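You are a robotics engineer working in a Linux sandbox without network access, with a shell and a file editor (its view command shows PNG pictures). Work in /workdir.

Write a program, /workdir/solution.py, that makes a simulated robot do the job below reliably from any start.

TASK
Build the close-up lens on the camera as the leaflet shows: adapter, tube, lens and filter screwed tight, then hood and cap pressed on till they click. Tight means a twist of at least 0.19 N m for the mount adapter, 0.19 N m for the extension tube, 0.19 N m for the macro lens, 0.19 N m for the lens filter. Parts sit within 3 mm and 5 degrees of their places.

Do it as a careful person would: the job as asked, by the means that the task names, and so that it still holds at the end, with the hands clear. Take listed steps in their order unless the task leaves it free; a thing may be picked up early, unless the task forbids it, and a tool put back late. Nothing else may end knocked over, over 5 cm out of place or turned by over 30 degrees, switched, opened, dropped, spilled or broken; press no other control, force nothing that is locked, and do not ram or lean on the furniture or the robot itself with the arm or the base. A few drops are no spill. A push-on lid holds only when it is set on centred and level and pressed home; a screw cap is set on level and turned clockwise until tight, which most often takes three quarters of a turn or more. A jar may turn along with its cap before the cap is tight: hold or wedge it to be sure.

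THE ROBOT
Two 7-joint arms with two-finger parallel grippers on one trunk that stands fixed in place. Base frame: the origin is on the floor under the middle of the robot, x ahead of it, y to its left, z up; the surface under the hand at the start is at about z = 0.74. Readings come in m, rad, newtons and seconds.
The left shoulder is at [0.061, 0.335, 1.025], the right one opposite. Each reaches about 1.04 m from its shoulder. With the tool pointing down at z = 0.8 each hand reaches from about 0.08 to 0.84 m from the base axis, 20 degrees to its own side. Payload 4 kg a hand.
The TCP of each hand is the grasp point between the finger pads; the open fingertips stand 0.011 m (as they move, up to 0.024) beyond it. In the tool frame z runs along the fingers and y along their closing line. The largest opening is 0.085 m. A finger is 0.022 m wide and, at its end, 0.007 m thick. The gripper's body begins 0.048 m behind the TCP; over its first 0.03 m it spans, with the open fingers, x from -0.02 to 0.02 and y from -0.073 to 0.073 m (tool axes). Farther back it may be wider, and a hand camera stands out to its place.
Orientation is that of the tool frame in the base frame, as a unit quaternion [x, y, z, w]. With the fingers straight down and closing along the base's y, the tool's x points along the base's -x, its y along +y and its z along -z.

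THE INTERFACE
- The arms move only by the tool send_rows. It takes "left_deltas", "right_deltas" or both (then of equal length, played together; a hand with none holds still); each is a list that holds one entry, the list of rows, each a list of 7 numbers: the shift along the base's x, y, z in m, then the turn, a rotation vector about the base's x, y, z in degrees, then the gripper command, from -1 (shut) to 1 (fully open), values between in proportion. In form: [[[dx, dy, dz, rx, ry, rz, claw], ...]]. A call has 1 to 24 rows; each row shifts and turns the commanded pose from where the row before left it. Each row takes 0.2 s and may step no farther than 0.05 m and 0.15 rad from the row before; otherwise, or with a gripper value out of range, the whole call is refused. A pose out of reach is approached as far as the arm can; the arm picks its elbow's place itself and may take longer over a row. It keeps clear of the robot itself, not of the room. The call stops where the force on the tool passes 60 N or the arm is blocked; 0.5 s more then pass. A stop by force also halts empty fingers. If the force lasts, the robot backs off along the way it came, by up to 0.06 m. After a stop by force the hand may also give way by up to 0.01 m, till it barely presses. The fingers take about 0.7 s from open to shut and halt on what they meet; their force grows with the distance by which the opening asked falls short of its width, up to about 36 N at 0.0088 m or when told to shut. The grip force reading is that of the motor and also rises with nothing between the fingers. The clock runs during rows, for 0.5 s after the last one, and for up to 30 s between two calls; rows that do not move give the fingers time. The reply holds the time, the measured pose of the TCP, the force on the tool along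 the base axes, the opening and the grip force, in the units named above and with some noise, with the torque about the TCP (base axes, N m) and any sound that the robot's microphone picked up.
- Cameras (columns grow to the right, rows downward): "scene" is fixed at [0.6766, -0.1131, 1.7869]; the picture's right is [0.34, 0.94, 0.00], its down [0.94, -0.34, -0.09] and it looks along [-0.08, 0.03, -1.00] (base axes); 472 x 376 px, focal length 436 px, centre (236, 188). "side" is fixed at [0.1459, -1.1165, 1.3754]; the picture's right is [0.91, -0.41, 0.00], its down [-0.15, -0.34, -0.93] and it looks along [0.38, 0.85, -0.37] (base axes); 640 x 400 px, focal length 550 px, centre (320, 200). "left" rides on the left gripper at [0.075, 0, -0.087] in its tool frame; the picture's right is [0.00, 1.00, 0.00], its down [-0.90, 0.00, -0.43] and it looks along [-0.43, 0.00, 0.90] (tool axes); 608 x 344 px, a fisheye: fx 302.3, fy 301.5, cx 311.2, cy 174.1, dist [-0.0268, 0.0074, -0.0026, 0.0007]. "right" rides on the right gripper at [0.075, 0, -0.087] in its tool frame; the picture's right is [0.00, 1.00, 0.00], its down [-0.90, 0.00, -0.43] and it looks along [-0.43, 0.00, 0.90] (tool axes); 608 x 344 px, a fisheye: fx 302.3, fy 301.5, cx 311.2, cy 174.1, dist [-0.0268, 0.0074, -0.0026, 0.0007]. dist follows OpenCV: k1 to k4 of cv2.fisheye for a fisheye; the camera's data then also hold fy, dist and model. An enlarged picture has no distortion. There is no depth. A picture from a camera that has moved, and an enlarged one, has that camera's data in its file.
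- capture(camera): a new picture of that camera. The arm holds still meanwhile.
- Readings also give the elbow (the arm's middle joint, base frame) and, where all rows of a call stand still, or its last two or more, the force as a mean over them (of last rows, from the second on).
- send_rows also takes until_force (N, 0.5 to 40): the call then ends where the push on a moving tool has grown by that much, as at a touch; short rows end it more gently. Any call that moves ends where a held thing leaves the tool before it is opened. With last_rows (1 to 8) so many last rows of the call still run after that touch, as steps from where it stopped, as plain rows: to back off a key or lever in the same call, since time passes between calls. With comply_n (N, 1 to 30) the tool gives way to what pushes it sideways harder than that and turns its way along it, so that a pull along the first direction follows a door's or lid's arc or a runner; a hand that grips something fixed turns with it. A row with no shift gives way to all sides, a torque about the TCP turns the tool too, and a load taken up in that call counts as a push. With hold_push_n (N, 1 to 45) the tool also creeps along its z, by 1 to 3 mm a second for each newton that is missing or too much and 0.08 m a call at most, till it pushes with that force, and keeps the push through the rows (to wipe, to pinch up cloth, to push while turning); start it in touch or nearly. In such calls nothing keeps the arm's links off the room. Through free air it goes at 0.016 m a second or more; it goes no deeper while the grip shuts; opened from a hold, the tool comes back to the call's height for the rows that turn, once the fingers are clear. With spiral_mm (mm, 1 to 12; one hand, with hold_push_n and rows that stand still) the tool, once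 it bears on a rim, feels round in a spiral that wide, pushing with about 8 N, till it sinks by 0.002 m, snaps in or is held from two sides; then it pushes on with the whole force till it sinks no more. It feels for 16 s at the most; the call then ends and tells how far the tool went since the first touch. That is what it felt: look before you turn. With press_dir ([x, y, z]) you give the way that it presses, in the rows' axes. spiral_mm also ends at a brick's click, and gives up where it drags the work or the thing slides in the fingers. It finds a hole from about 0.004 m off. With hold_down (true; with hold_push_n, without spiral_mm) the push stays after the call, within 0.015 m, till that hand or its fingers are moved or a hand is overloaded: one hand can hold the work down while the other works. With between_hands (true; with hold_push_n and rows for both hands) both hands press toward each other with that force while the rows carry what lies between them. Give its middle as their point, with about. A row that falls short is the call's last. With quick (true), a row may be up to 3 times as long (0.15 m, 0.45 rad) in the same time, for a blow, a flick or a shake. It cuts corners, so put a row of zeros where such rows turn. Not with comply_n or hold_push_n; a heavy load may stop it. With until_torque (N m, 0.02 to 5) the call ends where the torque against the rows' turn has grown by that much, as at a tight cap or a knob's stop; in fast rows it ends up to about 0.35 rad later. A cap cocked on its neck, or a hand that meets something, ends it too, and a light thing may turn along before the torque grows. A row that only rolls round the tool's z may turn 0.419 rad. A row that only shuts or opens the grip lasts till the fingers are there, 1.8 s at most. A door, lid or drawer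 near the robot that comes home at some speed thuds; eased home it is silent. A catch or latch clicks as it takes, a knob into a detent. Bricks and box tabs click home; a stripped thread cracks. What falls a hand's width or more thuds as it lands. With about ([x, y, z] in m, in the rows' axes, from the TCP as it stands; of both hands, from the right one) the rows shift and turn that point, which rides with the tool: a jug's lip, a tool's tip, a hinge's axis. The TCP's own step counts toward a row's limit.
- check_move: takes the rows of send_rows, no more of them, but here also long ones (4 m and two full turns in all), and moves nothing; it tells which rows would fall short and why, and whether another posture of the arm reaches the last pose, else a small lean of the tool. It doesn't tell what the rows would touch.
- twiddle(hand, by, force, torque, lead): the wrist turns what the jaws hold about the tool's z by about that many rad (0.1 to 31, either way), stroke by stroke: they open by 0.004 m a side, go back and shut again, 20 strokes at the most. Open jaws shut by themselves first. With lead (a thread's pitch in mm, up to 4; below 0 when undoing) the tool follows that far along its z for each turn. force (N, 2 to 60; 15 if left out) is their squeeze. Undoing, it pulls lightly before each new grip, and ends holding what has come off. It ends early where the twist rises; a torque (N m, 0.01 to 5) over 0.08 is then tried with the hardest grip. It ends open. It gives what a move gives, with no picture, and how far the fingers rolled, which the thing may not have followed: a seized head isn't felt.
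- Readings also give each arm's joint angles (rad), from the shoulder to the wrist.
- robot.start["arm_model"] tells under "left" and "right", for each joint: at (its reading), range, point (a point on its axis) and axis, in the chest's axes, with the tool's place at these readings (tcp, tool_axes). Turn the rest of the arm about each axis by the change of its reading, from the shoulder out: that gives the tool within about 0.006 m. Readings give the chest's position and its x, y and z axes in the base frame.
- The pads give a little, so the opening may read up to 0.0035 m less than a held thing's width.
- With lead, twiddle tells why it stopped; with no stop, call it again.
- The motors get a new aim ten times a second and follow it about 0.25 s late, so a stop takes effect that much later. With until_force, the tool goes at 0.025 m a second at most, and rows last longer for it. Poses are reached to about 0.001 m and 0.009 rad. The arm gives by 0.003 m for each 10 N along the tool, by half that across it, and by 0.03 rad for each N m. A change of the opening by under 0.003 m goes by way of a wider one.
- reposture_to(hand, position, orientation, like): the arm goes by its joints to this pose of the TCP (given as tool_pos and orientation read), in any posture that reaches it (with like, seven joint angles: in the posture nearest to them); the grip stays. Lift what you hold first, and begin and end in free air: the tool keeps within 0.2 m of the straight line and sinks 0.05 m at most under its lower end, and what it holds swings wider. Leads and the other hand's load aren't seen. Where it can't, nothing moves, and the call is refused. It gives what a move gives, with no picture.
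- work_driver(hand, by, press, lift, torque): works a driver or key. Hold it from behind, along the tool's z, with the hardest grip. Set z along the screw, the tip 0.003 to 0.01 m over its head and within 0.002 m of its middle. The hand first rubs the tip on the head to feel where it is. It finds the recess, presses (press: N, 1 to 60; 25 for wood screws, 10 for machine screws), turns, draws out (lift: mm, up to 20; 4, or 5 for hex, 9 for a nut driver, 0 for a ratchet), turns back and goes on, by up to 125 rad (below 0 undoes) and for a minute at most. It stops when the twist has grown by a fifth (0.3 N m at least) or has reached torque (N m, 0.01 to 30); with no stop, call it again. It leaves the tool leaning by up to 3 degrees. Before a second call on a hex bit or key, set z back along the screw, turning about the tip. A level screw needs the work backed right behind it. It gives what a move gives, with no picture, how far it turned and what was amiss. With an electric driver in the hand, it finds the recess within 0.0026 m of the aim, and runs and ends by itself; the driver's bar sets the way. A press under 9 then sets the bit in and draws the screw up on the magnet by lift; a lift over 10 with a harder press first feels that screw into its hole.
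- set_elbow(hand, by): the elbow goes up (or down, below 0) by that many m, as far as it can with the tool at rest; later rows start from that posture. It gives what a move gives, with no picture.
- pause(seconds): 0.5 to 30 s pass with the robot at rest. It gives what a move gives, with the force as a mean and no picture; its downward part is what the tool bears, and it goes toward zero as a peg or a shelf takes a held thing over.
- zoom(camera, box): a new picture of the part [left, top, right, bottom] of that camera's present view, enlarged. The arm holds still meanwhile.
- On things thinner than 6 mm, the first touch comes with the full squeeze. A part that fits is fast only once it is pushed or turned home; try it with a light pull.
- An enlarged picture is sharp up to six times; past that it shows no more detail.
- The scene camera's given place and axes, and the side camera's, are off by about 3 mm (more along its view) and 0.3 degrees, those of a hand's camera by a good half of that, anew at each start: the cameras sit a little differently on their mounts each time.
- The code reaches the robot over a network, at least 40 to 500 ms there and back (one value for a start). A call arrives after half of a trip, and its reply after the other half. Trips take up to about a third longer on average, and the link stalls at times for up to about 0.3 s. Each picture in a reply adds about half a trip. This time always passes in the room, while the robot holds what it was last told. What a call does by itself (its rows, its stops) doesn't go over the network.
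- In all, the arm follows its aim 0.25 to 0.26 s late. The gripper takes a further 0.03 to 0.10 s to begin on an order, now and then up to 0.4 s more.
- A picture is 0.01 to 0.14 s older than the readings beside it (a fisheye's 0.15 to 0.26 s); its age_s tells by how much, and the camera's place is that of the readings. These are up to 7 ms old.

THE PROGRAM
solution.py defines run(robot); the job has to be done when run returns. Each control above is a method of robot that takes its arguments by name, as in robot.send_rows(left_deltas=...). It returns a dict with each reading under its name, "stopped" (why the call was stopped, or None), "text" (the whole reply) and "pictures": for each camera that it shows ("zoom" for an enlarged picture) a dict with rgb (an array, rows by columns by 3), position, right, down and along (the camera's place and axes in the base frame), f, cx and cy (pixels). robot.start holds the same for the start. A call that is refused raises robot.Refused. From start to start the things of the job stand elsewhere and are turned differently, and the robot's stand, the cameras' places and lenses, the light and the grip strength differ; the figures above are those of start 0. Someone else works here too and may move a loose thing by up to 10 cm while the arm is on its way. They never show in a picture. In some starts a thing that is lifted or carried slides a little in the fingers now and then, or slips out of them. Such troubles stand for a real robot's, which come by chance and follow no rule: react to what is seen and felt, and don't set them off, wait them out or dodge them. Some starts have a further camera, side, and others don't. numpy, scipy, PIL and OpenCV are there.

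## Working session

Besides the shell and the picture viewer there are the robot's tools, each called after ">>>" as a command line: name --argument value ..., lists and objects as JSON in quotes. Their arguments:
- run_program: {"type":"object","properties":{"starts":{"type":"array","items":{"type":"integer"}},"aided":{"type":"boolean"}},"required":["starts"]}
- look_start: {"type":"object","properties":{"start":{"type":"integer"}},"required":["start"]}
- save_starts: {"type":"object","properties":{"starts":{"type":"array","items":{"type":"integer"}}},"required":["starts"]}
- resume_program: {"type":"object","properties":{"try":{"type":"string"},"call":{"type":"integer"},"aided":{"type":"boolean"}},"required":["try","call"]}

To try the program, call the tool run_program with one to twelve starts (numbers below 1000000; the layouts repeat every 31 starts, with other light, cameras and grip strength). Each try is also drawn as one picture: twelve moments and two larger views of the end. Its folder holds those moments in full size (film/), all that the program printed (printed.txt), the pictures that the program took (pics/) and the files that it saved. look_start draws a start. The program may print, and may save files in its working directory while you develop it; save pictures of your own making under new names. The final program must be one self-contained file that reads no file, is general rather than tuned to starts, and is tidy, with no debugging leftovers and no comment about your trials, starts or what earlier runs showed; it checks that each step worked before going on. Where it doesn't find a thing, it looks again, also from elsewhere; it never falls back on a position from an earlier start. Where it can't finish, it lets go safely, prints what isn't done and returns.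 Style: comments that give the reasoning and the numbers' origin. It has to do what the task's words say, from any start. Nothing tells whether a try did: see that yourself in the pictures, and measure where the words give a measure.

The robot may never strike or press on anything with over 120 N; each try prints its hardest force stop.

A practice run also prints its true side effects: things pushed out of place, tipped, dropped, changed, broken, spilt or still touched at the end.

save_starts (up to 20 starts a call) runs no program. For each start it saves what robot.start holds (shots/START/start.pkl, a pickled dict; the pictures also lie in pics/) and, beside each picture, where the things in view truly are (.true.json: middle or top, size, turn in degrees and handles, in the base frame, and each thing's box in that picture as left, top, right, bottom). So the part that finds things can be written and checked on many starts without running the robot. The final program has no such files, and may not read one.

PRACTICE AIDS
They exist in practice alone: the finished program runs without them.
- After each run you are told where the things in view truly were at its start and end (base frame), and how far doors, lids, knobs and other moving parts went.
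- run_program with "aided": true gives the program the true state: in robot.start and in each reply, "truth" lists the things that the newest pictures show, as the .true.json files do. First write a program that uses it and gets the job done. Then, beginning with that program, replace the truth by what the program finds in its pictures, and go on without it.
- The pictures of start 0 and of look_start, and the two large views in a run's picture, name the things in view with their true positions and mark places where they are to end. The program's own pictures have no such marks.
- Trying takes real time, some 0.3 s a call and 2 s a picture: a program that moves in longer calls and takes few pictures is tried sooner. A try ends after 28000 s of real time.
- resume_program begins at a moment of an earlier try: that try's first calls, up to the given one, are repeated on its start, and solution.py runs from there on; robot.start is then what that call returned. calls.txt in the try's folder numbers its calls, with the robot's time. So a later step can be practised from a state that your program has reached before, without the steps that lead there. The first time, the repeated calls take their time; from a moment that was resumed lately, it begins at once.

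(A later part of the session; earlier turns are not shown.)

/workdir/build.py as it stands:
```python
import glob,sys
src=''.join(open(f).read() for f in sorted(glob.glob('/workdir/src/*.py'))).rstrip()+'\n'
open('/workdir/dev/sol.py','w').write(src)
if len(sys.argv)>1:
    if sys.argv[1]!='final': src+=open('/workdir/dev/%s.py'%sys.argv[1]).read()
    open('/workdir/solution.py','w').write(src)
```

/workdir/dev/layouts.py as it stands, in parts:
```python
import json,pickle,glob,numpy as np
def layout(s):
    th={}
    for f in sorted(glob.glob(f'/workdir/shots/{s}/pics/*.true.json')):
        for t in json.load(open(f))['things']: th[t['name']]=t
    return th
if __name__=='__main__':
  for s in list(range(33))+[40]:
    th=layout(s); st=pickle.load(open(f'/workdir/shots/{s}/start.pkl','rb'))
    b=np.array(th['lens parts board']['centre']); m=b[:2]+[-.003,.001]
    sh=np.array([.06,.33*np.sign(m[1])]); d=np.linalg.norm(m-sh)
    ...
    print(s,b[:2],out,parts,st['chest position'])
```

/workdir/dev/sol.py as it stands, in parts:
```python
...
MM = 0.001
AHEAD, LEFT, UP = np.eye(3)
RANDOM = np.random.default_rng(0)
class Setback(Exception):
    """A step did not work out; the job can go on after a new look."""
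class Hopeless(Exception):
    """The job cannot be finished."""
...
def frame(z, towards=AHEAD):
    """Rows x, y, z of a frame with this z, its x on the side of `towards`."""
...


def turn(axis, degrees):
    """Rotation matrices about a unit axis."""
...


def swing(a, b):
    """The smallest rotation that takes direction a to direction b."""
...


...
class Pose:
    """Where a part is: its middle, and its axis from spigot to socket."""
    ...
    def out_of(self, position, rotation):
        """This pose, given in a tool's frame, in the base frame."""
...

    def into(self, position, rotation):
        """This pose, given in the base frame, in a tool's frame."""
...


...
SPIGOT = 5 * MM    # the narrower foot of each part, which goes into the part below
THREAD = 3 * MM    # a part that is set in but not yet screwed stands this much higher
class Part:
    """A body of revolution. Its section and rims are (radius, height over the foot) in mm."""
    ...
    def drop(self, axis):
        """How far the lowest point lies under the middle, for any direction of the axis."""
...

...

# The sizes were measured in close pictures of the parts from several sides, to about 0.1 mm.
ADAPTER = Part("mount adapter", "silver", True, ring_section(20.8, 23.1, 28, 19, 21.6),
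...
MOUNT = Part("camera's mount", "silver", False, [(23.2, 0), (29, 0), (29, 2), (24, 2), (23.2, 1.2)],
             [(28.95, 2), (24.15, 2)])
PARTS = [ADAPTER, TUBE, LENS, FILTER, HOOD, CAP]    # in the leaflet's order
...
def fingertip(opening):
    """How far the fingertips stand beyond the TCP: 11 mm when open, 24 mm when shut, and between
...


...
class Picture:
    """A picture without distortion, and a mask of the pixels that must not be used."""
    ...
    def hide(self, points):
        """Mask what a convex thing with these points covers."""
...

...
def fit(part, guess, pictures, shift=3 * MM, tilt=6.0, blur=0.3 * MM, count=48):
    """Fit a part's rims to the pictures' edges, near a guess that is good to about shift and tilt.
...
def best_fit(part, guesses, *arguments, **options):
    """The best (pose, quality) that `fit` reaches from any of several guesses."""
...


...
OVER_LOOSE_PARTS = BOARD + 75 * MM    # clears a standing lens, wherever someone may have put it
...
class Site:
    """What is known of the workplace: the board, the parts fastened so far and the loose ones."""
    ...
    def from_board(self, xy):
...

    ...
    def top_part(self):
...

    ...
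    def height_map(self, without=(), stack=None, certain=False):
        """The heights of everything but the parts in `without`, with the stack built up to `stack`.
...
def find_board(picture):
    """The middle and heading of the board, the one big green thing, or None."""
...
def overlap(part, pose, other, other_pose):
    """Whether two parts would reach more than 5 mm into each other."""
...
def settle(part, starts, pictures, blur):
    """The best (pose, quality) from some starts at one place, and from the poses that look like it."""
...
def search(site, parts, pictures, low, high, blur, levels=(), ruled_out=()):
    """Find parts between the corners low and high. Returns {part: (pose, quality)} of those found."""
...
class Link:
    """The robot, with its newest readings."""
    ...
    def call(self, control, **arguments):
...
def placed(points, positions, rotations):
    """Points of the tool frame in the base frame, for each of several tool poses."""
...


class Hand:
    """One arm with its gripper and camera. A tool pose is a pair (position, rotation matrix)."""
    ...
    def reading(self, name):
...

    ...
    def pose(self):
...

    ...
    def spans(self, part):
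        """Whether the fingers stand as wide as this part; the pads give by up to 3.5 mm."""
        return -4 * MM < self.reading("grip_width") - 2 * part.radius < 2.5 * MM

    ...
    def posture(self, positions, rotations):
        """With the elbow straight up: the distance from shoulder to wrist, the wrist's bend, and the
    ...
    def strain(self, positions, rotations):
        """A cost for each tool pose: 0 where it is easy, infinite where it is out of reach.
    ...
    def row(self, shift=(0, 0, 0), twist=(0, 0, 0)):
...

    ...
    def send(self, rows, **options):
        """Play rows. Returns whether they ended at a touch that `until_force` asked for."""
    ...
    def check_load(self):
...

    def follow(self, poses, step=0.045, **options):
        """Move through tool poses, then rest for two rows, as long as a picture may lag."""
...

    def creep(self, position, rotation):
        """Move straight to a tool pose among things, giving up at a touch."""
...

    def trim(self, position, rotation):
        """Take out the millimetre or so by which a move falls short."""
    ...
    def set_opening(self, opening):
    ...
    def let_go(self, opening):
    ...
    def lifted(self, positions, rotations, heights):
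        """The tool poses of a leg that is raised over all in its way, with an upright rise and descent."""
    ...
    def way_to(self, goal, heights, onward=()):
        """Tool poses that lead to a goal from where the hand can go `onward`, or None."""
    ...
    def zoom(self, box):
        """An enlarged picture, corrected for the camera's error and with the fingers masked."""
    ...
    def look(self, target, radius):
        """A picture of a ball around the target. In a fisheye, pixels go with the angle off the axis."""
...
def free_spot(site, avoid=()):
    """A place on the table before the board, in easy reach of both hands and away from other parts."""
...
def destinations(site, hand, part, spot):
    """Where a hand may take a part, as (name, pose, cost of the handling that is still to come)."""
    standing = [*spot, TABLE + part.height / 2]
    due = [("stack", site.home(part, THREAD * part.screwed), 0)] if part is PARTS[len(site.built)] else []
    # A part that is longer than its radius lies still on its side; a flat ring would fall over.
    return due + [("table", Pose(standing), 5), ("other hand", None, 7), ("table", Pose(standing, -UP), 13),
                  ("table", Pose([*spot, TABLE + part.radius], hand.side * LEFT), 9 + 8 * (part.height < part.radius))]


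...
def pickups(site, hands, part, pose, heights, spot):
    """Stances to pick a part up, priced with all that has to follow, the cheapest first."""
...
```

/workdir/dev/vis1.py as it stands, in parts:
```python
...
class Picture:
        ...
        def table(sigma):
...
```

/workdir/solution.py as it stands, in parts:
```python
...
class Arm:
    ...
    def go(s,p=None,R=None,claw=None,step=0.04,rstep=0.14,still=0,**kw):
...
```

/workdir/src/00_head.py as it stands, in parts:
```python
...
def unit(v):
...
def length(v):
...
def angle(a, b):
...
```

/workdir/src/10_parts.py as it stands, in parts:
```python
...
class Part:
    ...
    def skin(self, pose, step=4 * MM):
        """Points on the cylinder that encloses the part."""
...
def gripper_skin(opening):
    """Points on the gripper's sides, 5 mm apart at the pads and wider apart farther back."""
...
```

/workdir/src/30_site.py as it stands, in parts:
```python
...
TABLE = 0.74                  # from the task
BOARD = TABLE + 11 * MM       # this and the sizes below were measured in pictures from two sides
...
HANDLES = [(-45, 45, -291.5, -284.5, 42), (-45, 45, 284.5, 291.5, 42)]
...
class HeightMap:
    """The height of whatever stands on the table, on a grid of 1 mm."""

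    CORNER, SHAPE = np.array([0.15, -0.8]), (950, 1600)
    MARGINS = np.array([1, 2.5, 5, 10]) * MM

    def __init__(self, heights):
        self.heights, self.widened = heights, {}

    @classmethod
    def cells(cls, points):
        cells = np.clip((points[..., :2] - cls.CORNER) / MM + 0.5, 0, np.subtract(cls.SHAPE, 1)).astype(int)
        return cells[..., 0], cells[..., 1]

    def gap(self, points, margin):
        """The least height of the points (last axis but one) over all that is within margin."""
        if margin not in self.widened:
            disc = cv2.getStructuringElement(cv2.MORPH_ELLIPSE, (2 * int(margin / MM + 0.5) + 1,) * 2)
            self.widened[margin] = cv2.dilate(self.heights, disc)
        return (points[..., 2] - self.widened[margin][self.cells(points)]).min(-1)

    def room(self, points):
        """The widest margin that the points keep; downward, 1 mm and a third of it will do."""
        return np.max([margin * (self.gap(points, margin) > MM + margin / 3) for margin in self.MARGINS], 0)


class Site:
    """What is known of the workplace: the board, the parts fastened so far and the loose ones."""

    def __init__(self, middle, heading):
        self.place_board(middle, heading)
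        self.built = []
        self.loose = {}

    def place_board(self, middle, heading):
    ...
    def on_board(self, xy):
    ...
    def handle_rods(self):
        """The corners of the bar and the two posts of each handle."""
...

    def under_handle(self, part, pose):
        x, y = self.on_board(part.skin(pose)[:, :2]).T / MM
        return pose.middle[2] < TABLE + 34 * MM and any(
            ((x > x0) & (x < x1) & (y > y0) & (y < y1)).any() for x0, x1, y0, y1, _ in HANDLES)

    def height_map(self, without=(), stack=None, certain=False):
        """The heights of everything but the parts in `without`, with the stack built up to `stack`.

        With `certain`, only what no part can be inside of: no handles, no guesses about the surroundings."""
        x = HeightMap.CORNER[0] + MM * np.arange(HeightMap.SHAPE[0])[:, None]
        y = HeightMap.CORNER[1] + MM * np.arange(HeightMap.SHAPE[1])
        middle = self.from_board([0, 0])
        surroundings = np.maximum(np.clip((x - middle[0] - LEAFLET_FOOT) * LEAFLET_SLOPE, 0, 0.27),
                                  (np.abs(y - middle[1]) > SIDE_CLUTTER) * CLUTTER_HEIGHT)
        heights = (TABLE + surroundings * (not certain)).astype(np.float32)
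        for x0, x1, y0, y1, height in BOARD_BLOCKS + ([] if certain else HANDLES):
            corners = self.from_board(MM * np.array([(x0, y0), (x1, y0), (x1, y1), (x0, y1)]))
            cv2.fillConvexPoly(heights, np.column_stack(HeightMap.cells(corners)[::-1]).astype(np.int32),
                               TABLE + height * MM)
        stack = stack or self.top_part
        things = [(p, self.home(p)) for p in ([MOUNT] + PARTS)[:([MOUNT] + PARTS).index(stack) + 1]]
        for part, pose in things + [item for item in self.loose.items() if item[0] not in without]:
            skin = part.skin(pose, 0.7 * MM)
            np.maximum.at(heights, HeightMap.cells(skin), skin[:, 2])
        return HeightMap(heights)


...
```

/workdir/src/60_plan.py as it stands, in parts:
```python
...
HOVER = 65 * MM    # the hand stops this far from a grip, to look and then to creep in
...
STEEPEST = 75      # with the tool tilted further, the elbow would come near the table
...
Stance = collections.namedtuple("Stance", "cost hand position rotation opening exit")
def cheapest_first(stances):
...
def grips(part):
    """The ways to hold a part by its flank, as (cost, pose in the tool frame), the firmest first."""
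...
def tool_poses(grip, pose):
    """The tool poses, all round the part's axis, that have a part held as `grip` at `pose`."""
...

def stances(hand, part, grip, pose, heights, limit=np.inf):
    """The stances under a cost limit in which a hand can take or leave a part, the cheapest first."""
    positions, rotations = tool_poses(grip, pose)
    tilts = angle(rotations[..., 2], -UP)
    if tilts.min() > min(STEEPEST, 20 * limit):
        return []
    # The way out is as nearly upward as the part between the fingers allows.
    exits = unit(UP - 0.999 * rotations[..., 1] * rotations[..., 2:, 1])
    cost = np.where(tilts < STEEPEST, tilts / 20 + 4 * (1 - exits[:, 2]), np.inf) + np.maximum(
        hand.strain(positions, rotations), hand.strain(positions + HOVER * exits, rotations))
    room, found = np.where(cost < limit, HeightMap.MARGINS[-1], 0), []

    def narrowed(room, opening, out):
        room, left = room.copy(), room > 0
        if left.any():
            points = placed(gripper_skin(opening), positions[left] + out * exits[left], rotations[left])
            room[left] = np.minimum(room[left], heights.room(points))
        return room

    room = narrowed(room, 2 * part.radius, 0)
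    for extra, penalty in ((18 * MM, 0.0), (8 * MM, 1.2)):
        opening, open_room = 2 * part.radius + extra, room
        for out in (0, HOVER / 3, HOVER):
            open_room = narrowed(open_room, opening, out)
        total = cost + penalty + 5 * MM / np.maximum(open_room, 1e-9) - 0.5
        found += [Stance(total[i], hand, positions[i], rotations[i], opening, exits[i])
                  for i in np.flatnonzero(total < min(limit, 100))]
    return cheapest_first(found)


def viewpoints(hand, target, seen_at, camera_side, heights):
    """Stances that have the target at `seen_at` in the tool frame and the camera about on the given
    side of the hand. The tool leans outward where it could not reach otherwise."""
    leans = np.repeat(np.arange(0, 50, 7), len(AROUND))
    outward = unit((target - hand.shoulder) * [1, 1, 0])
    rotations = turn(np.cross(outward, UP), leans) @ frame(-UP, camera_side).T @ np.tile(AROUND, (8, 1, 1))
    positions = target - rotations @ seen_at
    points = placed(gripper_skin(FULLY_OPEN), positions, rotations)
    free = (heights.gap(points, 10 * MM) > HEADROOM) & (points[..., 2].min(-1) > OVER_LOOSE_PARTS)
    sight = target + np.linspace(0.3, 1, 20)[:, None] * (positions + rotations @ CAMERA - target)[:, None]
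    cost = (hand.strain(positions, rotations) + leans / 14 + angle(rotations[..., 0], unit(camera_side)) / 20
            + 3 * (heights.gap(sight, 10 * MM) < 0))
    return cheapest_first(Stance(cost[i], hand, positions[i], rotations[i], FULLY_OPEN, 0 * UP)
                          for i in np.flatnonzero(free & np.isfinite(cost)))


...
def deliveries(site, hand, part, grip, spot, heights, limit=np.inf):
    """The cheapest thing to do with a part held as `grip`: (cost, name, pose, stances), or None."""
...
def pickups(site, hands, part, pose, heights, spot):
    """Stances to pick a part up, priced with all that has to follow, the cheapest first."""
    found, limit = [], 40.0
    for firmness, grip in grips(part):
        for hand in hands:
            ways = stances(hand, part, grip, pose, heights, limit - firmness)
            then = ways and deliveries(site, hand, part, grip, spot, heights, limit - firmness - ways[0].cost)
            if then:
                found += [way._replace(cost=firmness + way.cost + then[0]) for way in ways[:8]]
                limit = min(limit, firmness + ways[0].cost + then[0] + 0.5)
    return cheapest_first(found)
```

```bash
cd /workdir && python3 - <<'E'
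p='/workdir/src/30_site.py'; s=open(p).read()
old=s[s.index("    @classmethod\n    def cells"):s.index("class Site:")]
new='''    @classmethod
    def cells(cls, points):
        return tuple(np.clip((points[..., i] - cls.CORNER[i]) / MM + 0.5, 0, cls.SHAPE[i] - 1).astype(int)
                     for i in (0, 1))

    def gaps(self, points, margins):
        """For each margin, the least height of the points (last axis but one) over all that is within it."""
        index = np.ravel_multi_index(self.cells(points), self.SHAPE)
        for margin in set(margins) - set(self.widened):
            disc = cv2.getStructuringElement(cv2.MORPH_ELLIPSE, (2 * int(margin / MM + 0.5) + 1,) * 2)
            self.widened[margin] = cv2.dilate(self.heights, disc)
        return [(points[..., 2] - self.widened[margin].take(index)).min(-1) for margin in margins]

    def gap(self, points, margin):
        return self.gaps(points, [margin])[0]

    def room(self, points):
        """The widest margin that the points keep; downward, 1 mm and a third of it will do."""
        return np.max([margin * (gap > MM + margin / 3)
                       for margin, gap in zip(self.MARGINS, self.gaps(points, self.MARGINS))], 0)


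'''
s=s.replace(old,new)
old=s[s.index("    def under_handle"):s.index("    def height_map")]
new='''    def way_out(self, part, pose):
        """The level shift that takes a part out from under a handle, or None if it can be lifted."""
        x, y = self.on_board(part.skin(pose)[:, :2]).T / MM
        for x0, x1, y0, y1, top in HANDLES:
            if pose.middle[2] < TABLE + (top - 7) * MM and ((x > x0) & (x < x1) & (y > y0 - 2) & (y < y1 + 2)).any():
                shift = min(y1 + 8 - y.min(), y0 - 8 - y.max(), key=abs)
                return np.r_[self.axes @ [0, shift * MM], 0]
        return None

    def threaded_on_handle(self, pose):
        """Whether a ring that lies like this has one of the handles' posts through its bore."""
        return any(length(rod.mean(0) - pose.middle) < 17 * MM for rod in self.handle_rods() if rod[:, 2].min() < BOARD + MM)

'''
s=s.replace(old,new)
open(p,'w').write(s)
p='/workdir/src/60_plan.py'; s=open(p).read()
old=s[s.index("def stances("):s.index("def viewpoints(")]
new='''def stances(hand, part, grip, pose, heights, limit=np.inf, slide=None):
    """The stances under a cost limit in which a hand can take or leave a part, the cheapest first.
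    With `slide`, the hand must also be free to shift the part that way."""
    positions, rotations = tool_poses(grip, pose)
    tilts = angle(rotations[..., 2], -UP)
    if tilts.min() > min(STEEPEST, 20 * limit):
        return []
    # The way out is as nearly upward as the part between the fingers allows.
    exits = unit(UP - 0.999 * rotations[..., 1] * rotations[..., 2:, 1])
    cost = np.where(tilts < STEEPEST, tilts / 20 + 4 * (1 - exits[:, 2]), np.inf) + np.maximum(
        hand.strain(positions, rotations), hand.strain(positions + HOVER * exits, rotations))

    def price(room):
        return cost + 5 * MM / np.maximum(room, 1e-9) - 0.5

    def narrowed(room, opening, shifts, asked=True):
        room, left = room.copy(), (price(room) < min(limit, 100)) & asked
        if left.any():
            points = placed(gripper_skin(opening), (positions + shifts)[left], rotations[left])
            room[left] = np.minimum(room[left], heights.room(points))
        return room

    shut = narrowed(np.full(len(cost), HeightMap.MARGINS[-1]), 2 * part.radius, 0)
    for share in np.linspace(0, 1, 9)[1:] if slide is not None else []:
        shut = narrowed(shut, 2 * part.radius, share * slide)
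    found = []
    for opening, penalty in ((2 * part.radius + 18 * MM, 0.0), (2 * part.radius + 8 * MM, 1.2)):
        room = narrowed(shut, opening, 0)
        for out in (HOVER / 3, HOVER):
            room = narrowed(room, opening, out * exits, exits[:, 2] < 0.999)
        found += [Stance(total, hand, positions[i], rotations[i], opening, exits[i])
                  for i, total in enumerate(price(room) + penalty) if total < min(limit, 100)]
        shut = shut * (room < shut)    # a narrow opening is only of use where the wide one was hemmed in
    return cheapest_first(found)


'''
s=s.replace(old,new)
s=s.replace("""    found, limit = [], 40.0
    for firmness, grip in grips(part):
        for hand in hands:
            ways = stances(hand, part, grip, pose, heights, limit - firmness)
            then = ways and deliveries(site, hand, part, grip, spot, heights, limit - firmness - ways[0].cost)
            if then:
                found += [way._replace(cost=firmness + way.cost + then[0]) for way in ways[:8]]
                limit = min(limit, firmness + ways[0].cost + then[0] + 0.5)
    return cheapest_first(found)
""","""    found, limit, slide = [], 40.0, site.way_out(part, pose)
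    for (firmness, grip), hand in itertools.product(grips(part), hands):
        ways = stances(hand, part, grip, pose, heights, limit - firmness, slide)
        then = ways and deliveries(site, hand, part, grip, spot, heights, limit - firmness - ways[0].cost)
        if then:
            found += [way._replace(cost=firmness + way.cost + then[0]) for way in ways[:8]]
            limit = min(limit, firmness + ways[0].cost + then[0] + 0.2)
    return cheapest_first(found)
""")
open(p,'w').write(s)
E
python3 build.py; OMP_NUM_THREADS=1 OPENBLAS_NUM_THREADS=1 timeout 560 python3 dev/t4.py 17 21 22 23 24 25 26 27 28 29 30
```

```text
17 |ada r7.6 t0 a0 o18>s(6s) |tub r2.1 t28 a0 o18>s(4s) |len r1.4 t6 a7 o18>s(2s) |fil l3.7 t6 a7 o18>s(2s) |hoo l2.3 t14 a14 o18>s(3s) |cap r5.6 t20 a-6 o18>s(5s)
21 |ada r1.4 t0 a0 o18>s(2s) |tub l2.5 t5 a29 o18>s(3s) |len r1.4 t6 a-6 o18>s(2s) |fil l2.2 t0 a0 o18>s(1s) |hoo l1.7 t19 a0 o18>s(3s) |cap l4.7 t13 a-6 o18>s(7s)
22 |ada r1.1 t0 a0 o18>s(1s) |tub r0.5 t0 a0 o18>s(2s) |len r7.3 t18 a70 o18>s(5s) |fil r2.2 t0 a0 o18>s(1s) |hoo r0.8 t0 a0 o18>s(2s) |cap r3.9 t0 a0 o18>s(3s)
23 |ada l2.1 t7 a7 o18>s(2s) |tub l0.5 t0 a0 o18>s(2s) |len r0.6 t0 a0 o18>s(1s) |fil r4.1 t27 a0 o18>s(4s) |hoo l0.7 t0 a0 o18>s(2s) |cap l4.9 t28 a0 o18>s(7s)
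24 |ada r1.1 t0 a0 o18>s(1s) |tub r3.8 t22 a40 o18>s(4s) |len r1.1 t0 a0 o18>s(2s) |fil l4.4 t14 a14 o18>s(2s) |hoo r1.6 t6 a7 o18>s(3s) |cap r4.6 t6 a7 o18>s(4s)
25 |ada r4.1 t13 a29 o18>s(4s) |tub l1.2 t0 a0 o18>s(2s) |len r1.1 t0 a0 o18>s(2s) |fil r3.4 t0 a0 o18>s(2s) |hoo l2.0 t6 a7 o18>s(3s) |cap r4.6 t0 a-6 o18>s(4s)
26 |ada l2.7 t20 a6 o18>s(3s) |tub l3.3 t4 a29 o18>s(3s) |len r12.1 t20 a-109 o18>t(7s) r5.0 t50 a40 o18>s(8s) |fil l3.8 t2 a-14 o18>s(3s) |hoo l0.7 t0 a0 o18>s(2s) |cap l3.6 t0 a0 o18>s(4s)
27 |ada l1.5 t7 a0 o18>s(2s) |tub l0.5 t0 a0 o18>s(2s) |len l1.8 t7 a7 o18>s(2s) |fil r4.8 t14 a14 o18>s(2s) |hoo l1.6 t6 a7 o18>s(4s) |cap l4.0 t0 a7 o18>s(5s)
28 |ada r1.2 t0 a0 o18>s(1s) |tub r1.1 t2 a-6 o18>s(2s) |len r1.3 t0 a0 o18>s(2s) |fil r4.0 t7 a7 o18>s(2s) |hoo r2.2 t6 a7 o18>s(4s) |cap r6.0 t14 a14 o18>s(3s)
29 |ada l1.1 t0 a0 o18>s(2s) |tub l1.6 t6 a7 o18>s(2s) |len r1.4 t6 a7 o18>s(2s) |fil l3.7 t6 a7 o18>s(2s) |hoo l2.8 t14 a14 o18>s(3s) |cap l4.3 t6 a7 o18>s(5s)
30 |ada l4.2 t0 a29 o18>s(4s) |tub l0.5 t0 a0 o18>s(2s) |len r1.4 t6 a-6 o18>s(2s) |fil r3.5 t6 a7 o18>s(2s) |hoo l0.7 t0 a0 o18>s(2s) |cap l4.0 t14 a0 o18>s(5s)
```

```bash
cd /workdir && cat > src/70_job.py <<'E'

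# ------------------------------------------------------------------------------------------ job

TIGHT = 0.19         # N m, from the task
TIGHTEN_TO = 0.33    # leaves room for the noise of the wrist's reading; the threads bear 1 N m
PRESS = 16           # N: hood and cap click under less, and the pads hold 23 N or more
SURE, SEEN = 0.55, 0.4    # quality of a fit that proves a part, and of one that confirms it


class Job:
    def __init__(self, robot):
        self.link = Link(robot)
        self.hands = [Hand(self.link, "left"), Hand(self.link, "right")]
        self.site = None
        self.bad_spots = []

    def other(self, hand):
        return self.hands[hand is self.hands[0]]

    def nearer(self, point):
        return min(self.hands, key=lambda hand: length(point - hand.shoulder))

    def park(self):
        heights = self.site.height_map() if self.site else HeightMap(np.full(HeightMap.SHAPE, TABLE, np.float32))
        for hand in sorted(self.hands, key=lambda hand: hand.position[2]):
            hand.park(heights)

    def go_to(self, stances, out=HOVER):
        """Bring a hand `out` from the first stance that its arm can really get to; return that stance."""
        heights = self.site.height_map()
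        for stance in stances[:4] + stances[4:60:4]:
            hand = stance.hand
            if not self.other(hand).part:
                self.other(hand).park(heights)
            way = hand.way_to((stance.position + out * stance.exit, stance.rotation), heights,
                              [(stance.position, stance.rotation)])
            if way:
                hand.opening = hand.opening if hand.part else stance.opening
                hand.follow(way)
                return stance
        raise Setback("no way found for the arm")

    # Finding things

    def board_in_scene(self):
        self.park()
        for _ in range(3):
            board = find_board(Picture(self.link.call("capture", camera="scene")["pictures"]["scene"]))
            if board:
                return board
        raise Setback("the board is not to be seen")

    def find_stack(self, picture, spread):
        """The pose of the stack's top part in a picture, looked for within `spread` of its place."""
        top = self.site.top_part
        home, step = self.site.home(top), min(spread, 3 * MM)
        offsets = np.arange(step - spread, spread, 2 * step)
        pose, quality = best_fit(top, [Pose(home.middle + [x, y, 0]) for x in offsets for y in offsets], [picture],
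                                 [step, step, 0.5 * MM], 0.5)
        if quality < SEEN:
            raise Setback(f"the {top.name} is not to be seen at its place")
        return pose

    def calibrate(self, hand):
        """Find where the hand's camera really sits. Its error turns with the hand, while the mount
        stays, so pictures of the mount from four sides tell the two apart."""
        rows, values, heights = [], [], self.site.height_map()
        hand.camera_error = np.zeros(3)
        for side in np.array([(-1, -1, 0), (1, -1, 0), (1, 1, 0), (-0.3, 1, 0)]) * [1, hand.side, 1]:
            home = self.site.home(MOUNT)
            self.go_to(viewpoints(hand, home.middle, 70 * MM * UP, side, heights))
            picture = hand.look(home.middle, 55 * MM)
            seen, quality = best_fit(MOUNT, [Pose(home.middle + [x * MM, y * MM, 0]) for x in (-12, -6, 0, 6, 12)
                                             for y in (-12, -6, 0, 6, 12)], [picture], 3 * MM, 0.5)
            if quality > SEEN:
                sight = unit(seen.middle - picture.eye)
                weight = np.eye(3) - 0.8 * np.outer(sight, sight)    # distance is told less well than direction
                rows.append(weight @ np.c_[AHEAD, LEFT, -hand.rotation])
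                values.append(weight @ (seen.middle - home.middle[2] * UP))
        if len(rows) < 3:
            raise Setback("the camera's mount is not to be seen")
        solution, squares, *_ = np.linalg.lstsq(np.concatenate(rows), np.concatenate(values), rcond=None)
        if squares[0] > (2 * MM) ** 2:
            raise Setback("the views of the camera's mount disagree")
        self.site.centre, hand.camera_error = solution[:2], solution[2:]

    def prepare(self):
        self.site = Site(*self.board_in_scene())
        for hand in self.hands:
            self.calibrate(hand)

    def without_stack(self, picture):
        for part in [MOUNT] + self.site.built:
            picture.hide(part.skin(self.site.home(part)))
        return picture

    def survey(self, ruled_out, wide):
        """Find all loose parts roughly, in overlapping strips of pictures across the table."""
        middle, heights, pictures = self.site.from_board([0, 0]), self.site.height_map(), []
        for hand in self.hands:
            for y in (0.07, 0.21, 0.35, 0.49)[:3 + wide]:
                target = np.array([middle[0] - 0.05 - 0.04 * wide, middle[1] + hand.side * y, BOARD])
                target[:2] += RANDOM.uniform(-0.015, 0.015, 2)    # so that no survey is like the last
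                self.go_to(viewpoints(hand, target, np.array([-0.025, 0, 0.3]), -hand.side * LEFT, heights))
                # These two squares of the fisheye's picture lie clear of the fingers.
                pictures += [self.without_stack(hand.zoom([left, 0, left + 210, 210])) for left in (114, 298)]
        reach = np.array([(-0.4, -0.62), (0.25, 0.62)] if wide else [(-0.3, -0.42), (0.2, 0.42)])
        found = search(self.site, PARTS[len(self.site.built):], pictures, *middle + reach, 0.5 * MM,
                       ruled_out=ruled_out)
        self.site.loose.update({part: pose for part, (pose, _) in found.items()})

    def two_views(self, target, radius):
        """Pictures of a ball around the target from two sides, past the stack."""
        heights, hand = self.site.height_map(), self.nearer(target)
        across = np.cross(UP, np.r_[target[:2] - self.site.centre, 0] + 0.02 * AHEAD)
        across = turn(UP, RANDOM.uniform(-15, 15)) @ across
        pictures = []
        for side in sorted((across, -across), key=lambda side: -side @ hand.rotation[:, 0]):
            self.go_to(viewpoints(hand, target, (0.04 + 1.3 * radius) * UP, side, heights))
            pictures.append(hand.look(target, radius))
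        return pictures

    def inspect(self, part, guess):
        """The exact pose of a part that is thought to lie near a guess, or None."""
        pictures = self.two_views(guess.middle, 65 * MM)
        if length(guess.middle[:2] - self.site.centre) > 40 * MM:
            pictures = [self.without_stack(picture) for picture in pictures]
        # Parts of one colour compete, so that the hood is not taken for the tube.
        alike = [other for other in PARTS[len(self.site.built):] if other.colour == part.colour]
        found = search(self.site, alike, pictures, guess.middle[:2] - 47 * MM, guess.middle[:2] + 47 * MM, 0.35 * MM,
                       levels=[guess.middle[2] - part.drop(guess.axis)])
        pose, quality = max(found.pop(part, (guess, 0)), settle(part, [guess], pictures, 0.35 * MM),
                            key=lambda result: result[1])
        if quality < SURE or any(rival > quality and overlap(part, pose, other, at)
                                 for other, (at, rival) in found.items()):
            return None
        return fit(part, pose, pictures, 1.5 * MM, 3.0)[0]

    def locate(self, part):
        """The exact pose of a part. It is looked for where it was last, then near there, then all
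        over the board, on the stack and farther out."""
        loose, ruled_out = self.site.loose, []
        for attempt in range(8):
            guess = loose.get(part)
            pose = guess and self.inspect(part, guess)
            if pose:
                loose[part] = pose
                return pose
            if guess:
                del loose[part]
            if guess and attempt == 0:
                pictures = [self.without_stack(picture) for picture in self.two_views(guess.middle, 0.16)]
                found = search(self.site, PARTS[len(self.site.built):], pictures, guess.middle[:2] - 0.12,
                               guess.middle[:2] + 0.12, 0.5 * MM)
                loose.update({part: found[part][0]} if part in found else {})
            elif attempt == 3:
                loose[part], ruled_out = self.site.home(part, THREAD), []
            else:
                ruled_out += [(part, guess.middle)] if guess else []
                self.survey(ruled_out, wide=attempt > 3)
        raise Hopeless(f"the {part.name} is nowhere to be seen")

    # Handling parts

    def approach(self, stance, part, pose):
        """From where it hovers, bring the open fingers round a part, and see that it has not been
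        moved meanwhile. Returns the part's pose as last seen."""
        hand, seen = stance.hand, pose
        for _ in range(2):
            seen, quality = fit(part, seen, [hand.look(seen.middle, part.radius + part.height / 2 + 12 * MM)],
                                [2 * MM, 2 * MM, 0.3 * MM], 1.0)
            if quality < SEEN or length(seen.middle - pose.middle) > 4 * MM:
                raise Setback(f"the {part.name} is no longer where it was")
            hand.creep(stance.position + seen.middle - pose.middle, stance.rotation)
        hand.trim(stance.position + seen.middle - pose.middle, stance.rotation)
        return seen

    def grasp(self, hand, part):
        hand.set_opening(0)
        if not hand.spans(part):
            raise Setback(f"the {part.name} is not squarely between the fingers")

    def pick_up(self, part, pose):
        site = self.site
        if site.threaded_on_handle(pose):
            raise Hopeless(f"the {part.name} is threaded on a post of the board's handle and cannot come off")
        ways = pickups(site, self.hands, part, pose, site.height_map([part]), free_spot(site, self.bad_spots))
        if not ways:
            return self.make_room(part, pose)
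        stance = self.go_to(ways)
        hand = stance.hand
        pose = self.approach(stance, part, pose)
        self.grasp(hand, part)
        hand.part, hand.grip = part, pose.into(*hand.pose)
        del site.loose[part]
        slide = site.way_out(part, pose)
        if slide is not None:
            hand.creep(hand.position + 1.5 * MM * UP, hand.rotation)
            hand.creep(hand.position + slide, hand.rotation)
        hand.creep(hand.position + 20 * MM * stance.exit, hand.rotation)
        hand.follow([(hand.position + (HOVER - 20 * MM) * stance.exit, hand.rotation)], 15 * MM)

    def make_room(self, part, pose):
        """Pick up the part that lies nearest to one that cannot be gripped."""
        near = sorted((length(at.middle - pose.middle), PARTS.index(other)) for other, at in self.site.loose.items()
                      if other is not part and PARTS.index(other) > PARTS.index(part))
        if not near or near[0][0] > 0.12:
            raise Setback(f"there is no room to grip the {part.name}")
        self.pick_up(PARTS[near[0][1]], self.locate(PARTS[near[0][1]]))

    def measure_grip(self, hand):
        """See how the part sits in the hand; it may have slid. Returns whether it was seen well."""
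        part, held = hand.part, hand.grip.out_of(*hand.pose)
        pictures = [hand.look(held.middle, part.radius + part.height / 2 + 15 * MM)]
        pose, quality = fit(part, held, pictures, 2 * MM, 4.0)
        if quality < SURE or length(pose.middle - held.middle) > 1.5 * MM:
            # Between flat pads it can only shift along them and turn about the closing line.
            x, y, z = hand.rotation.T
            guesses = [Pose(held.middle + a * MM * x + b * MM * z, turn(y, c) @ held.axis)
                       for a, b, c in itertools.product((-6, 0, 6), (-4, 2, 8), (-18, 0, 18))]
            pose, quality = best_fit(part, [pose] + guesses, pictures, 3 * MM, 8.0)
        if quality > SEEN:
            hand.grip = pose.into(*hand.pose)
        return quality > SEEN

    def deliver(self, hand):
        """Take the part in this hand one step nearer to its place."""
        part, spot = hand.part, free_spot(self.site, self.bad_spots)
        self.measure_grip(hand)
        plan = deliveries(self.site, hand, part, hand.grip, spot, self.site.height_map())
        if not plan:
            raise Setback(f"there is nowhere to put the {part.name}")
        _, name, goal, ways = plan
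        if name == "other hand":
            self.hand_over(hand)
        elif name == "stack":
            self.set_in(self.go_to(self.with_view_of_stack(ways)))
        else:
            self.bad_spots.append(spot)
            self.set_down(self.go_to(ways), goal)
            self.bad_spots.pop()

    def with_view_of_stack(self, ways):
        """These stances, to be approached along the tool's axis where there is room: from there the
        camera sees the stack past the part in the hand."""
        heights, hand = self.site.height_map(), ways[0].hand
        backed = [way._replace(exit=0.35 * UP - 0.85 * way.rotation[:, 2]) for way in ways]
        return [back if heights.gap(placed(hand.skin(), way.position + HOVER * back.exit, way.rotation), 10 * MM) > 8 * MM
                else way for way, back in zip(ways, backed)]

    def set_in(self, stance):
        """Measure part and stack from one place, so that the camera's error drops out, and set the part in."""
        hand, site = stance.hand, self.site
        part = hand.part
        self.measure_grip(hand)
        picture = hand.look(site.home(site.top_part).middle, site.top_part.radius + site.top_part.height / 2 + 15 * MM)
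        picture.hide(placed(part.skin(hand.grip), *hand.pose))
        site.centre = self.find_stack(picture, 3 * MM).middle[:2]
        self.set_down(stance, site.home(part, THREAD * part.screwed))

    def set_down(self, stance, goal):
        """Lower the part in the hand on to the goal until it touches, and let go."""
        hand, part = stance.hand, stance.hand.part
        rotation = swing(stance.rotation @ hand.grip.axis, goal.axis) @ stance.rotation
        position = goal.middle - rotation @ hand.grip.middle
        hand.follow([(position + 22 * MM * UP, rotation)], 15 * MM)
        hand.creep(position + 9 * MM * UP, rotation)
        hand.trim(position + 9 * MM * UP, rotation)
        # The stop comes 0.25 s late; at 1 mm a row that adds 4 N.
        hand.follow([(position - 4 * MM * UP, rotation)], MM, until_force=3)
        self.site.loose[part] = hand.grip.out_of(*hand.pose)
        hand.let_go(stance.opening)
        hand.creep(hand.position + 15 * MM * unit(UP - 0.999 * rotation[:, 1] * rotation[2, 1]), rotation)

    def hand_over(self, giver):
        """Turn a part over: one hand holds it out sideways, and the other takes it by the socket."""
        part, taker = giver.part, self.other(giver)
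        goal = Pose([0.45, 0, 0.97], -giver.side * LEFT)    # midway between the arms, before the stack
        rotations = [frame(goal.axis, side).T @ frame(giver.grip.axis) for side in (UP, -UP)]
        self.go_to([Stance(0, giver, goal.middle - r @ giver.grip.middle, r, 0, 0 * UP) for r in rotations])
        self.measure_grip(giver)
        held = giver.grip.out_of(*giver.pose)
        grip = Pose([0, 0, fingertip(2 * part.radius) + max(7 * MM, part.height - 25 * MM) - part.height / 2], -UP)
        across = np.cross(held.axis, np.cross(giver.rotation[:, 1], held.axis))
        rotations = [frame(held.axis, side).T @ frame(grip.axis) for side in sorted((across, -across), key=lambda v: v[0])]
        stance = self.go_to([Stance(0, taker, held.middle - r @ grip.middle, r, 2 * part.radius + 20 * MM, held.axis)
                             for r in rotations], 80 * MM)
        leaving, away = taker, held.axis
        try:
            taker.creep(stance.position, stance.rotation)
            taker.trim(stance.position, stance.rotation)
            giver.check_load()
            self.grasp(taker, part)
            taker.part, taker.grip = part, grip
            leaving, away = giver, -giver.rotation[:, 2]
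        finally:
            leaving.let_go(2 * part.radius + 20 * MM)
            leaving.follow([(leaving.position + 0.09 * away, leaving.rotation)], 20 * MM)
            leaving.park(self.site.height_map())

    # Fastening

    def seated(self, part, pose, within):
        """Whether a part stands level in the one below, less than `within` over its final place."""
        offset = pose.middle - self.site.home(part).middle
        return length(offset[:2]) < 2.5 * MM and -2 * MM < offset[2] < within and pose.tilt < 4

    def straddle(self, part, pose):
        """Bring the nearer hand's open fingers round a seated part, upright, with the wrist free to turn."""
        hand = self.nearer(pose.middle)
        # The fingertips stay 3 mm or more over the rim of the part below.
        tips = max(SPIGOT + (3 if part.height > 15 * MM else 2) * MM, part.height - 22 * MM)
        grip = Pose([0, 0, fingertip(2 * part.radius) + tips - part.height / 2], -UP)
        positions, rotations = tool_poses(grip, Pose(pose.middle))
        rolls = hand.posture(positions, rotations)[2]
        stance = self.go_to(cheapest_first(Stance(abs(roll - 160), hand, p, r, 2 * part.radius + 14 * MM, UP)
                                           for roll, p, r in zip(rolls, positions, rotations)), 40 * MM)
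        self.approach(stance, part, pose)
        return hand

    def screw(self, hand, part):
        """Run the thread down, three turns of 1 mm, and tighten it in small measured steps."""
        reply = self.link.call("twiddle", hand=hand.name, by=23, force=15, torque=0.25, lead=1)
        hand.opening = float(hand.reading("grip_width"))
        if "twist" not in (reply["stopped"] or ""):
            raise Setback(f"the {part.name} has not come tight: {reply['stopped'] or 'it turns freely'}")
        hand.send([hand.row()] * 4)
        idle = hand.reading("moment")[2]
        self.grasp(hand, part)
        # The twist grows by 0.02 N m a degree at the thread's end.
        twist = 0
        for _ in range(25):
            hand.send([hand.row(twist=-UP * np.clip((TIGHTEN_TO - twist) / 0.06, 1, 3))] + [hand.row()] * 3)
            twist = hand.reading("moment")[2] - idle
            if twist > TIGHTEN_TO:
                return
        raise Setback(f"the {part.name} took only {twist:.2f} N m")

    def press(self, hand, part):
        """Press the part home, and try with a light pull that it holds."""
        self.grasp(hand, part)
        hand.send([hand.row()] * 6, hold_push_n=PRESS)
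        if not hand.send([hand.row(0.5 * MM * UP)] * 14, until_force=4):
            raise Setback(f"the {part.name} has not clicked in")

    def fasten(self, part, pose):
        hand = self.straddle(part, pose)
        try:
            (self.screw if part.screwed else self.press)(hand, part)
        finally:
            hand.let_go(2 * part.radius + 14 * MM)
        hand.creep(hand.position + 15 * MM * UP, hand.rotation)
        pose = self.locate(part)
        if not self.seated(part, pose, 1.5 * MM):
            raise Setback(f"the {part.name} is not all the way down")
        self.site.built.append(part)
        self.site.centre = self.site.loose.pop(part).middle[:2]

    # The whole

    def step(self, part):
        """Do the next thing that brings a part nearer to being fastened."""
        holder = next((hand for hand in self.hands if hand.part), None)
        if holder:
            self.deliver(holder)
            return
        pose = self.locate(part)
        if self.seated(part, pose, THREAD + 1.8 * MM):
            self.fasten(part, pose)
        else:
            self.pick_up(part, pose)

    def recover(self):
        """Open fingers that have shut on nothing useful, and get them out from among the things."""
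        for hand in self.hands:
            width = hand.reading("grip_width")
            if not hand.part and hand.opening < width:
                hand.let_go(width + 12 * MM)
            if hand.position[2] < OVER_LOOSE_PARTS + 25 * MM:
                hand.follow([(hand.position + 30 * MM * UP, hand.rotation)], 10 * MM, until_force=10)

    def keep_trying(self, action, done, tries):
        for _ in range(tries):
            try:
                action()
            except Setback as setback:
                print("Setback:", setback)
                try:
                    self.recover()
                except Setback as again:
                    print("Setback:", again)
            if done():
                return
        raise Hopeless("too many setbacks")

    def build(self):
        self.keep_trying(self.prepare, lambda: self.site and all(h.camera_error.any() for h in self.hands), 4)
        for part in PARTS:
            self.keep_trying(lambda: self.step(part), lambda: part in self.site.built, 30)
            print(f"The {part.name} is on.")

    def finish(self):
        """Put down whatever is still held, and take the hands away."""
        self.park()


def run(robot):
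    job = Job(robot)
    try:
        job.build()
    except Hopeless as reason:
        built = job.site.built if job.site else []
        print(f"Stopped: {reason}. Not done:", ", ".join(part.name for part in PARTS if part not in built))
    try:
        job.finish()
    except Setback as setback:
        print("The hands could not be parked:", setback)
E
cat > dev/wrap.py <<'E'


# ================= development logging (not part of the final program) =================
import sys as _sys, time as _time, pickle as _pickle, traceback as _tb, os as _os
np.set_printoptions(precision=3, suppress=True, linewidth=220)
Pose.__repr__ = lambda s: '(%.1f %.1f %.1f tilt %.1f az %.0f)' % (*(s.middle * 1000), s.tilt, np.degrees(np.arctan2(s.axis[1], s.axis[0])))
Part.__repr__ = lambda s: s.name.split()[-1]
Hand.__repr__ = lambda s: s.name
Picture.__repr__ = lambda s: 'pic%d' % getattr(s, 'index', -1)
_LOG = open('log.txt', 'w', buffering=1); _S = dict(depth=0, link=None, truth={}, pics=[], quiet=0, job=None)
def _say(*a):
    print('%6.1f' % (_S['link'].readings['time'] if _S['link'] else 0), ' ' * _S['depth'], *a, file=_LOG)
def _true(part):
    t = _S['truth'].get(part.name)
    return '' if not t else 'TRUE %s tilt %s' % (np.round(np.array(t['centre']) * 1000).astype(int), t['tilt'])
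def _short(x):
    if isinstance(x, Stance): return 'St(%s c%.1f p%s tilt%.0f roll%.0f o%.0f)' % (x.hand, x.cost, np.round(x.position * 1000).astype(int), angle(x.rotation[:, 2], -UP), x.hand.posture(x.position, x.rotation)[2], x.opening * 1000)
    if isinstance(x, list) and x and isinstance(x[0], Stance): return '[%d: %s]' % (len(x), _short(x[0]))
    if isinstance(x, (HeightMap, Site, Job)): return ''
    if isinstance(x, tuple): return '(' + ' '.join(_short(y) for y in x) + ')'
    if isinstance(x, dict): return '{' + ', '.join('%s:%s' % (k, _short(v)) for k, v in x.items()) + '}'
    if isinstance(x, (float, np.floating)): return '%.4g' % x
    return str(x).replace('\n', '')[:150]
def _trace(owner, name, leaf=False):
    f = owner[name] if isinstance(owner, dict) else getattr(owner, name)
    def g(*a, **k):
        if _S['quiet']: return f(*a, **k)
        head = name + ' ' + ' '.join(_short(x) for x in a)
        if not leaf: _say('>', head)
        _S['depth'] += 1; _S['quiet'] += leaf; t0 = _time.process_time()
        try: r = f(*a, **k)
        except Exception as e:
            _S['depth'] -= 1; _S['quiet'] -= leaf; _say('!', name, repr(e)); raise
        _S['depth'] -= 1; _S['quiet'] -= leaf; dt = _time.process_time() - t0
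        parts = [x for x in a if isinstance(x, Part)]
        if leaf or r is not None: _say('=', head if leaf else name, '->', _short(r), _true(parts[0]) if parts else '', '%.0fs' % dt if dt > 2 else '')
        if name == 'search':
            for p, (pose, q) in r.items(): _say('     ', p, pose, '%.2f' % q, _true(p))
        if name == 'calibrate': _say('camera_error', a[1].camera_error * 1000, 'centre', a[0].site.centre * 1000, _S['truth'].get('lens parts board', {}).get('centre'))
        return r
    if isinstance(owner, dict): owner[name] = g
    else: setattr(owner, name, g)
for _n in 'fit best_fit search settle pickups deliveries'.split(): _trace(globals(), _n, True)
for _n in 'go_to calibrate survey inspect locate approach pick_up make_room measure_grip deliver set_in set_down hand_over straddle screw press fasten recover finish'.split():
    if hasattr(Job, _n): _trace(Job, _n)
_call = Link.call
def _logged(self, control, **k):
    _S['link'] = self
    r = _call(self, control, **k)
    t = r.get('truth')
    if t:
        _S['truth'].update({x['name']: x for x in (t['things'] if isinstance(t, dict) else t)})
    hand = k.get('hand') or k.get('camera') or [n for n in ('left', 'right') if n + '_deltas' in k][0]
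    if control == 'check_move':
        if 'short' in r['text']: _say('  check:', r['text'][:230])
    elif control in ('zoom', 'capture'):
        p = dict(r['pictures']['zoom' if control == 'zoom' else hand]); p['rgb'] = cv2.imencode('.png', p['rgb'])[1]; job = _S['job']
        h = next((x for x in job.hands if x.name == hand), None)
        _S['pics'].append(dict(pic=p, truth=t or [], time=self.readings['time'], hand=h and hand, p=h and h.position, q=h and h.reading('orientation'), w=h and h.reading('grip_width'), err=h and h.camera_error.copy(),
                               centre=job.site and job.site.centre.copy(), axes=job.site and job.site.axes.copy(), built=job.site and len(job.site.built)))
    else:
        g = lambda n: np.array(self.readings[hand + '_' + n]); R = Rotation.from_quat(g('orientation')).as_matrix()
        opts = {a: b for a, b in k.items() if 'deltas' not in a and a not in ('hand', 'like', 'orientation')}
        n = len(k[hand + '_deltas'][0]) if control == 'send_rows' else control
        _say('  .', hand[0], n, opts or '', np.round(g('tool_pos') * 1000, 1), 't%.1f' % angle(R[:, 2], -UP), 'F', g('force'), 'Mz %.2f' % g('moment')[2], 'w%.1f' % (g('grip_width') * 1000), 'j', np.round(g('joint angles')[[1, 2, 5, 6]], 1),
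             (r.get('stopped') or '')[:75], *['%s=%s' % (a, r[a]) for a in ('heard', 'fingers rolled') if r.get(a)])
    if control in ('zoom', 'capture', 'check_move') and r.get('heard'): _say('heard=', r['heard'])
    return r
Link.call = _logged
_pinit = Picture.__init__
def _pi(self, *a, **k):
    _pinit(self, *a, **k); self.index = len(_S['pics']) - 1
Picture.__init__ = _pi
_jinit = Job.__init__
def _ji(self, robot):
    _jinit(self, robot); _S['job'] = self; _S['link'] = self.link
Job.__init__ = _ji
_run = run
def run(robot):
    try: _run(robot)
    except BaseException as e:
        _tb.print_exc(file=_LOG); print('CRASH', repr(e))
    finally:
        _pickle.dump(dict(D=_S['pics']), open('data.pkl', 'wb'))
E
cp dev/wrap.py dev/wrap1.py; cat >> dev/wrap1.py <<'E'
def _build(self):
    self.keep_trying(self.prepare, lambda: self.site and all(h.camera_error.any() for h in self.hands), 2)
    part=PARTS[0]
    self.keep_trying(lambda: self.step(part), lambda: part in self.site.built, 6)
Job.build=_build
E
python3 build.py wrap1 && python3 -c "import ast;ast.parse(open('solution.py').read())"; python3 -m pyflakes dev/sol.py 2>&1 | head; wc -l dev/sol.py
```

```text
python3.13: No module named pyflakes
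1457 dev/sol.py
```

>>> run_program --starts '[0,17,30,3]' --aided true

```text
start 0: the program ran to its end; ended at 350 s after 148 calls; force stops 0; side effects: none; picture: runs/013_start0/film.png
truly, at the start (base frame, m): mount adapter middle [0.541, -0.14, 0.76], turned 50.0 degrees; extension tube middle [0.654, 0.175, 0.767], turned 81.0 degrees; macro lens middle [0.669, -0.253, 0.782], turned -80.0 degrees; lens filter middle [0.573, 0.04, 0.757], turned 89.0 degrees; lens hood middle [0.758, -0.077, 0.766], turned 85.0 degrees; hood cap middle [0.75, -0.16, 0.758], turned 86.0 degrees; studio camera middle [0.659, -0.058, 0.775], turned -90.0 degrees; lens parts board middle [0.65, -0.07, 0.761], turned -90.0 degrees
truly, at the end (base frame, m): mount adapter middle [0.646, -0.069, 0.801], turned 69.0 degrees; extension tube middle [0.654, 0.175, 0.767], turned 81.0 degrees; macro lens middle [0.669, -0.253, 0.782], turned -80.0 degrees; lens filter middle [0.573, 0.04, 0.757], turned 89.0 degrees; lens hood middle [0.758, -0.077, 0.766], turned 85.0 degrees; hood cap middle [0.75, -0.16, 0.758], turned 86.0 degrees; yellow t-shirt middle [0.635, 0.51, 0.774]
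Setback: the mount adapter has not come tight: it turns freely

start 17: the program ran to its end; ended at 285 s after 127 calls; force stops 0; side effects: none; picture: runs/013_start17/film.png
truly, at the start (base frame, m): mount adapter middle [0.652, -0.317, 0.76], turned -4.0 degrees; extension tube middle [0.519, 0.121, 0.764], turned -117.0 degrees; macro lens middle [0.728, -0.17, 0.782], turned 152.0 degrees; lens filter middle [0.637, 0.105, 0.757], turned 104.0 degrees; lens hood middle [0.8, 0.175, 0.755], turned 41.0 degrees; hood cap middle [0.578, -0.324, 0.757], turned 0.0 degrees; studio camera middle [0.659, -0.008, 0.775], turned -90.0 degrees; lens parts board middle [0.65, -0.02, 0.761], turned -90.0 degrees
truly, at the end (base frame, m): mount adapter middle [0.652, -0.317, 0.76], turned -4.0 degrees; extension tube middle [0.519, 0.121, 0.764], turned -117.0 degrees; macro lens middle [0.728, -0.17, 0.782], turned 152.0 degrees; lens filter middle [0.637, 0.105, 0.757], turned 104.0 degrees; lens hood middle [0.8, 0.175, 0.755], turned 41.0 degrees; hood cap middle [0.466, -0.027, 0.747], turned 65.0 degrees; yellow t-shirt middle [0.635, 0.56, 0.774]; red t-shirt middle [0.644, -0.589, 0.774]
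Setback: the hood cap slipped out of the right hand
Setback: there is no room to grip the mount adapter
Setback: there is no room to grip the mount adapter
Setback: there is no room to grip the mount adapter
Setback: there is no room to grip the mount adapter
Stopped: too many setbacks. Not done: mount adapter, extension tube, macro lens, lens filter, lens hood, hood cap

start 30: the program ran to its end; ended at 205 s after 111 calls; force stops 0; side effects: macro adapter is still touched; picture: runs/013_start30/film.png
truly, at the start (base frame, m): mount adapter middle [0.725, 0.13, 0.759], turned -38.0 degrees; extension tube middle [0.68, 0.33, 0.767], turned -175.0 degrees; macro lens middle [0.596, -0.173, 0.782], turned 66.0 degrees; lens filter middle [0.691, -0.037, 0.757], turned -108.0 degrees; lens hood middle [0.487, 0.14, 0.766], turned 93.0 degrees; hood cap middle [0.458, -0.001, 0.753], turned -178.0 degrees; studio camera middle [0.609, 0.092, 0.775], turned -90.0 degrees; lens parts board middle [0.6, 0.08, 0.761], turned -90.0 degrees
truly, at the end (base frame, m): mount adapter middle [0.347, 0.454, 1.059], turned -129.0 degrees; extension tube middle [0.68, 0.33, 0.767], turned -175.0 degrees; macro lens middle [0.596, -0.173, 0.782], turned 66.0 degrees; lens filter middle [0.691, -0.037, 0.757], turned -108.0 degrees; lens hood middle [0.487, 0.14, 0.766], turned 93.0 degrees; hood cap middle [0.458, -0.001, 0.753], turned -178.0 degrees; red t-shirt middle [0.594, -0.49, 0.774]; yellow t-shirt middle [0.585, 0.659, 0.774]
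Setback: the camera's mount is not to be seen at its place
Setback: the camera's mount is not to be seen at its place
Setback: the camera's mount is not to be seen at its place
Setback: the camera's mount is not to be seen at its place
Setback: the camera's mount is not to be seen at its place
Stopped: too many setbacks. Not done: mount adapter, extension tube, macro lens, lens filter, lens hood, hood cap

start 3: the program ran to its end; ended at 365 s after 144 calls; force stops 0; side effects: none; picture: runs/013_start3/film.png
truly, at the start (base frame, m): mount adapter middle [0.72, -0.228, 0.76], turned 134.0 degrees; extension tube middle [0.57, 0.149, 0.764], turned 56.0 degrees; macro lens middle [0.846, -0.062, 0.774], turned 14.0 degrees; lens filter middle [0.52, -0.035, 0.746], turned -58.0 degrees; lens hood middle [0.698, 0.028, 0.766], turned 173.0 degrees; hood cap middle [0.721, -0.357, 0.758], turned -68.0 degrees; studio camera middle [0.709, -0.108, 0.775], turned -90.0 degrees; lens parts board middle [0.7, -0.12, 0.761], turned -90.0 degrees
truly, at the end (base frame, m): mount adapter middle [0.696, -0.12, 0.801], turned 79.0 degrees; extension tube middle [0.569, 0.149, 0.764], turned 56.0 degrees; macro lens middle [0.846, -0.062, 0.774], turned 14.0 degrees; lens filter middle [0.52, -0.035, 0.746], turned -58.0 degrees; lens hood middle [0.698, 0.028, 0.766], turned 173.0 degrees; hood cap middle [0.721, -0.357, 0.758], turned -68.0 degrees
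Setback: the mount adapter has not come tight: it turns freely
```

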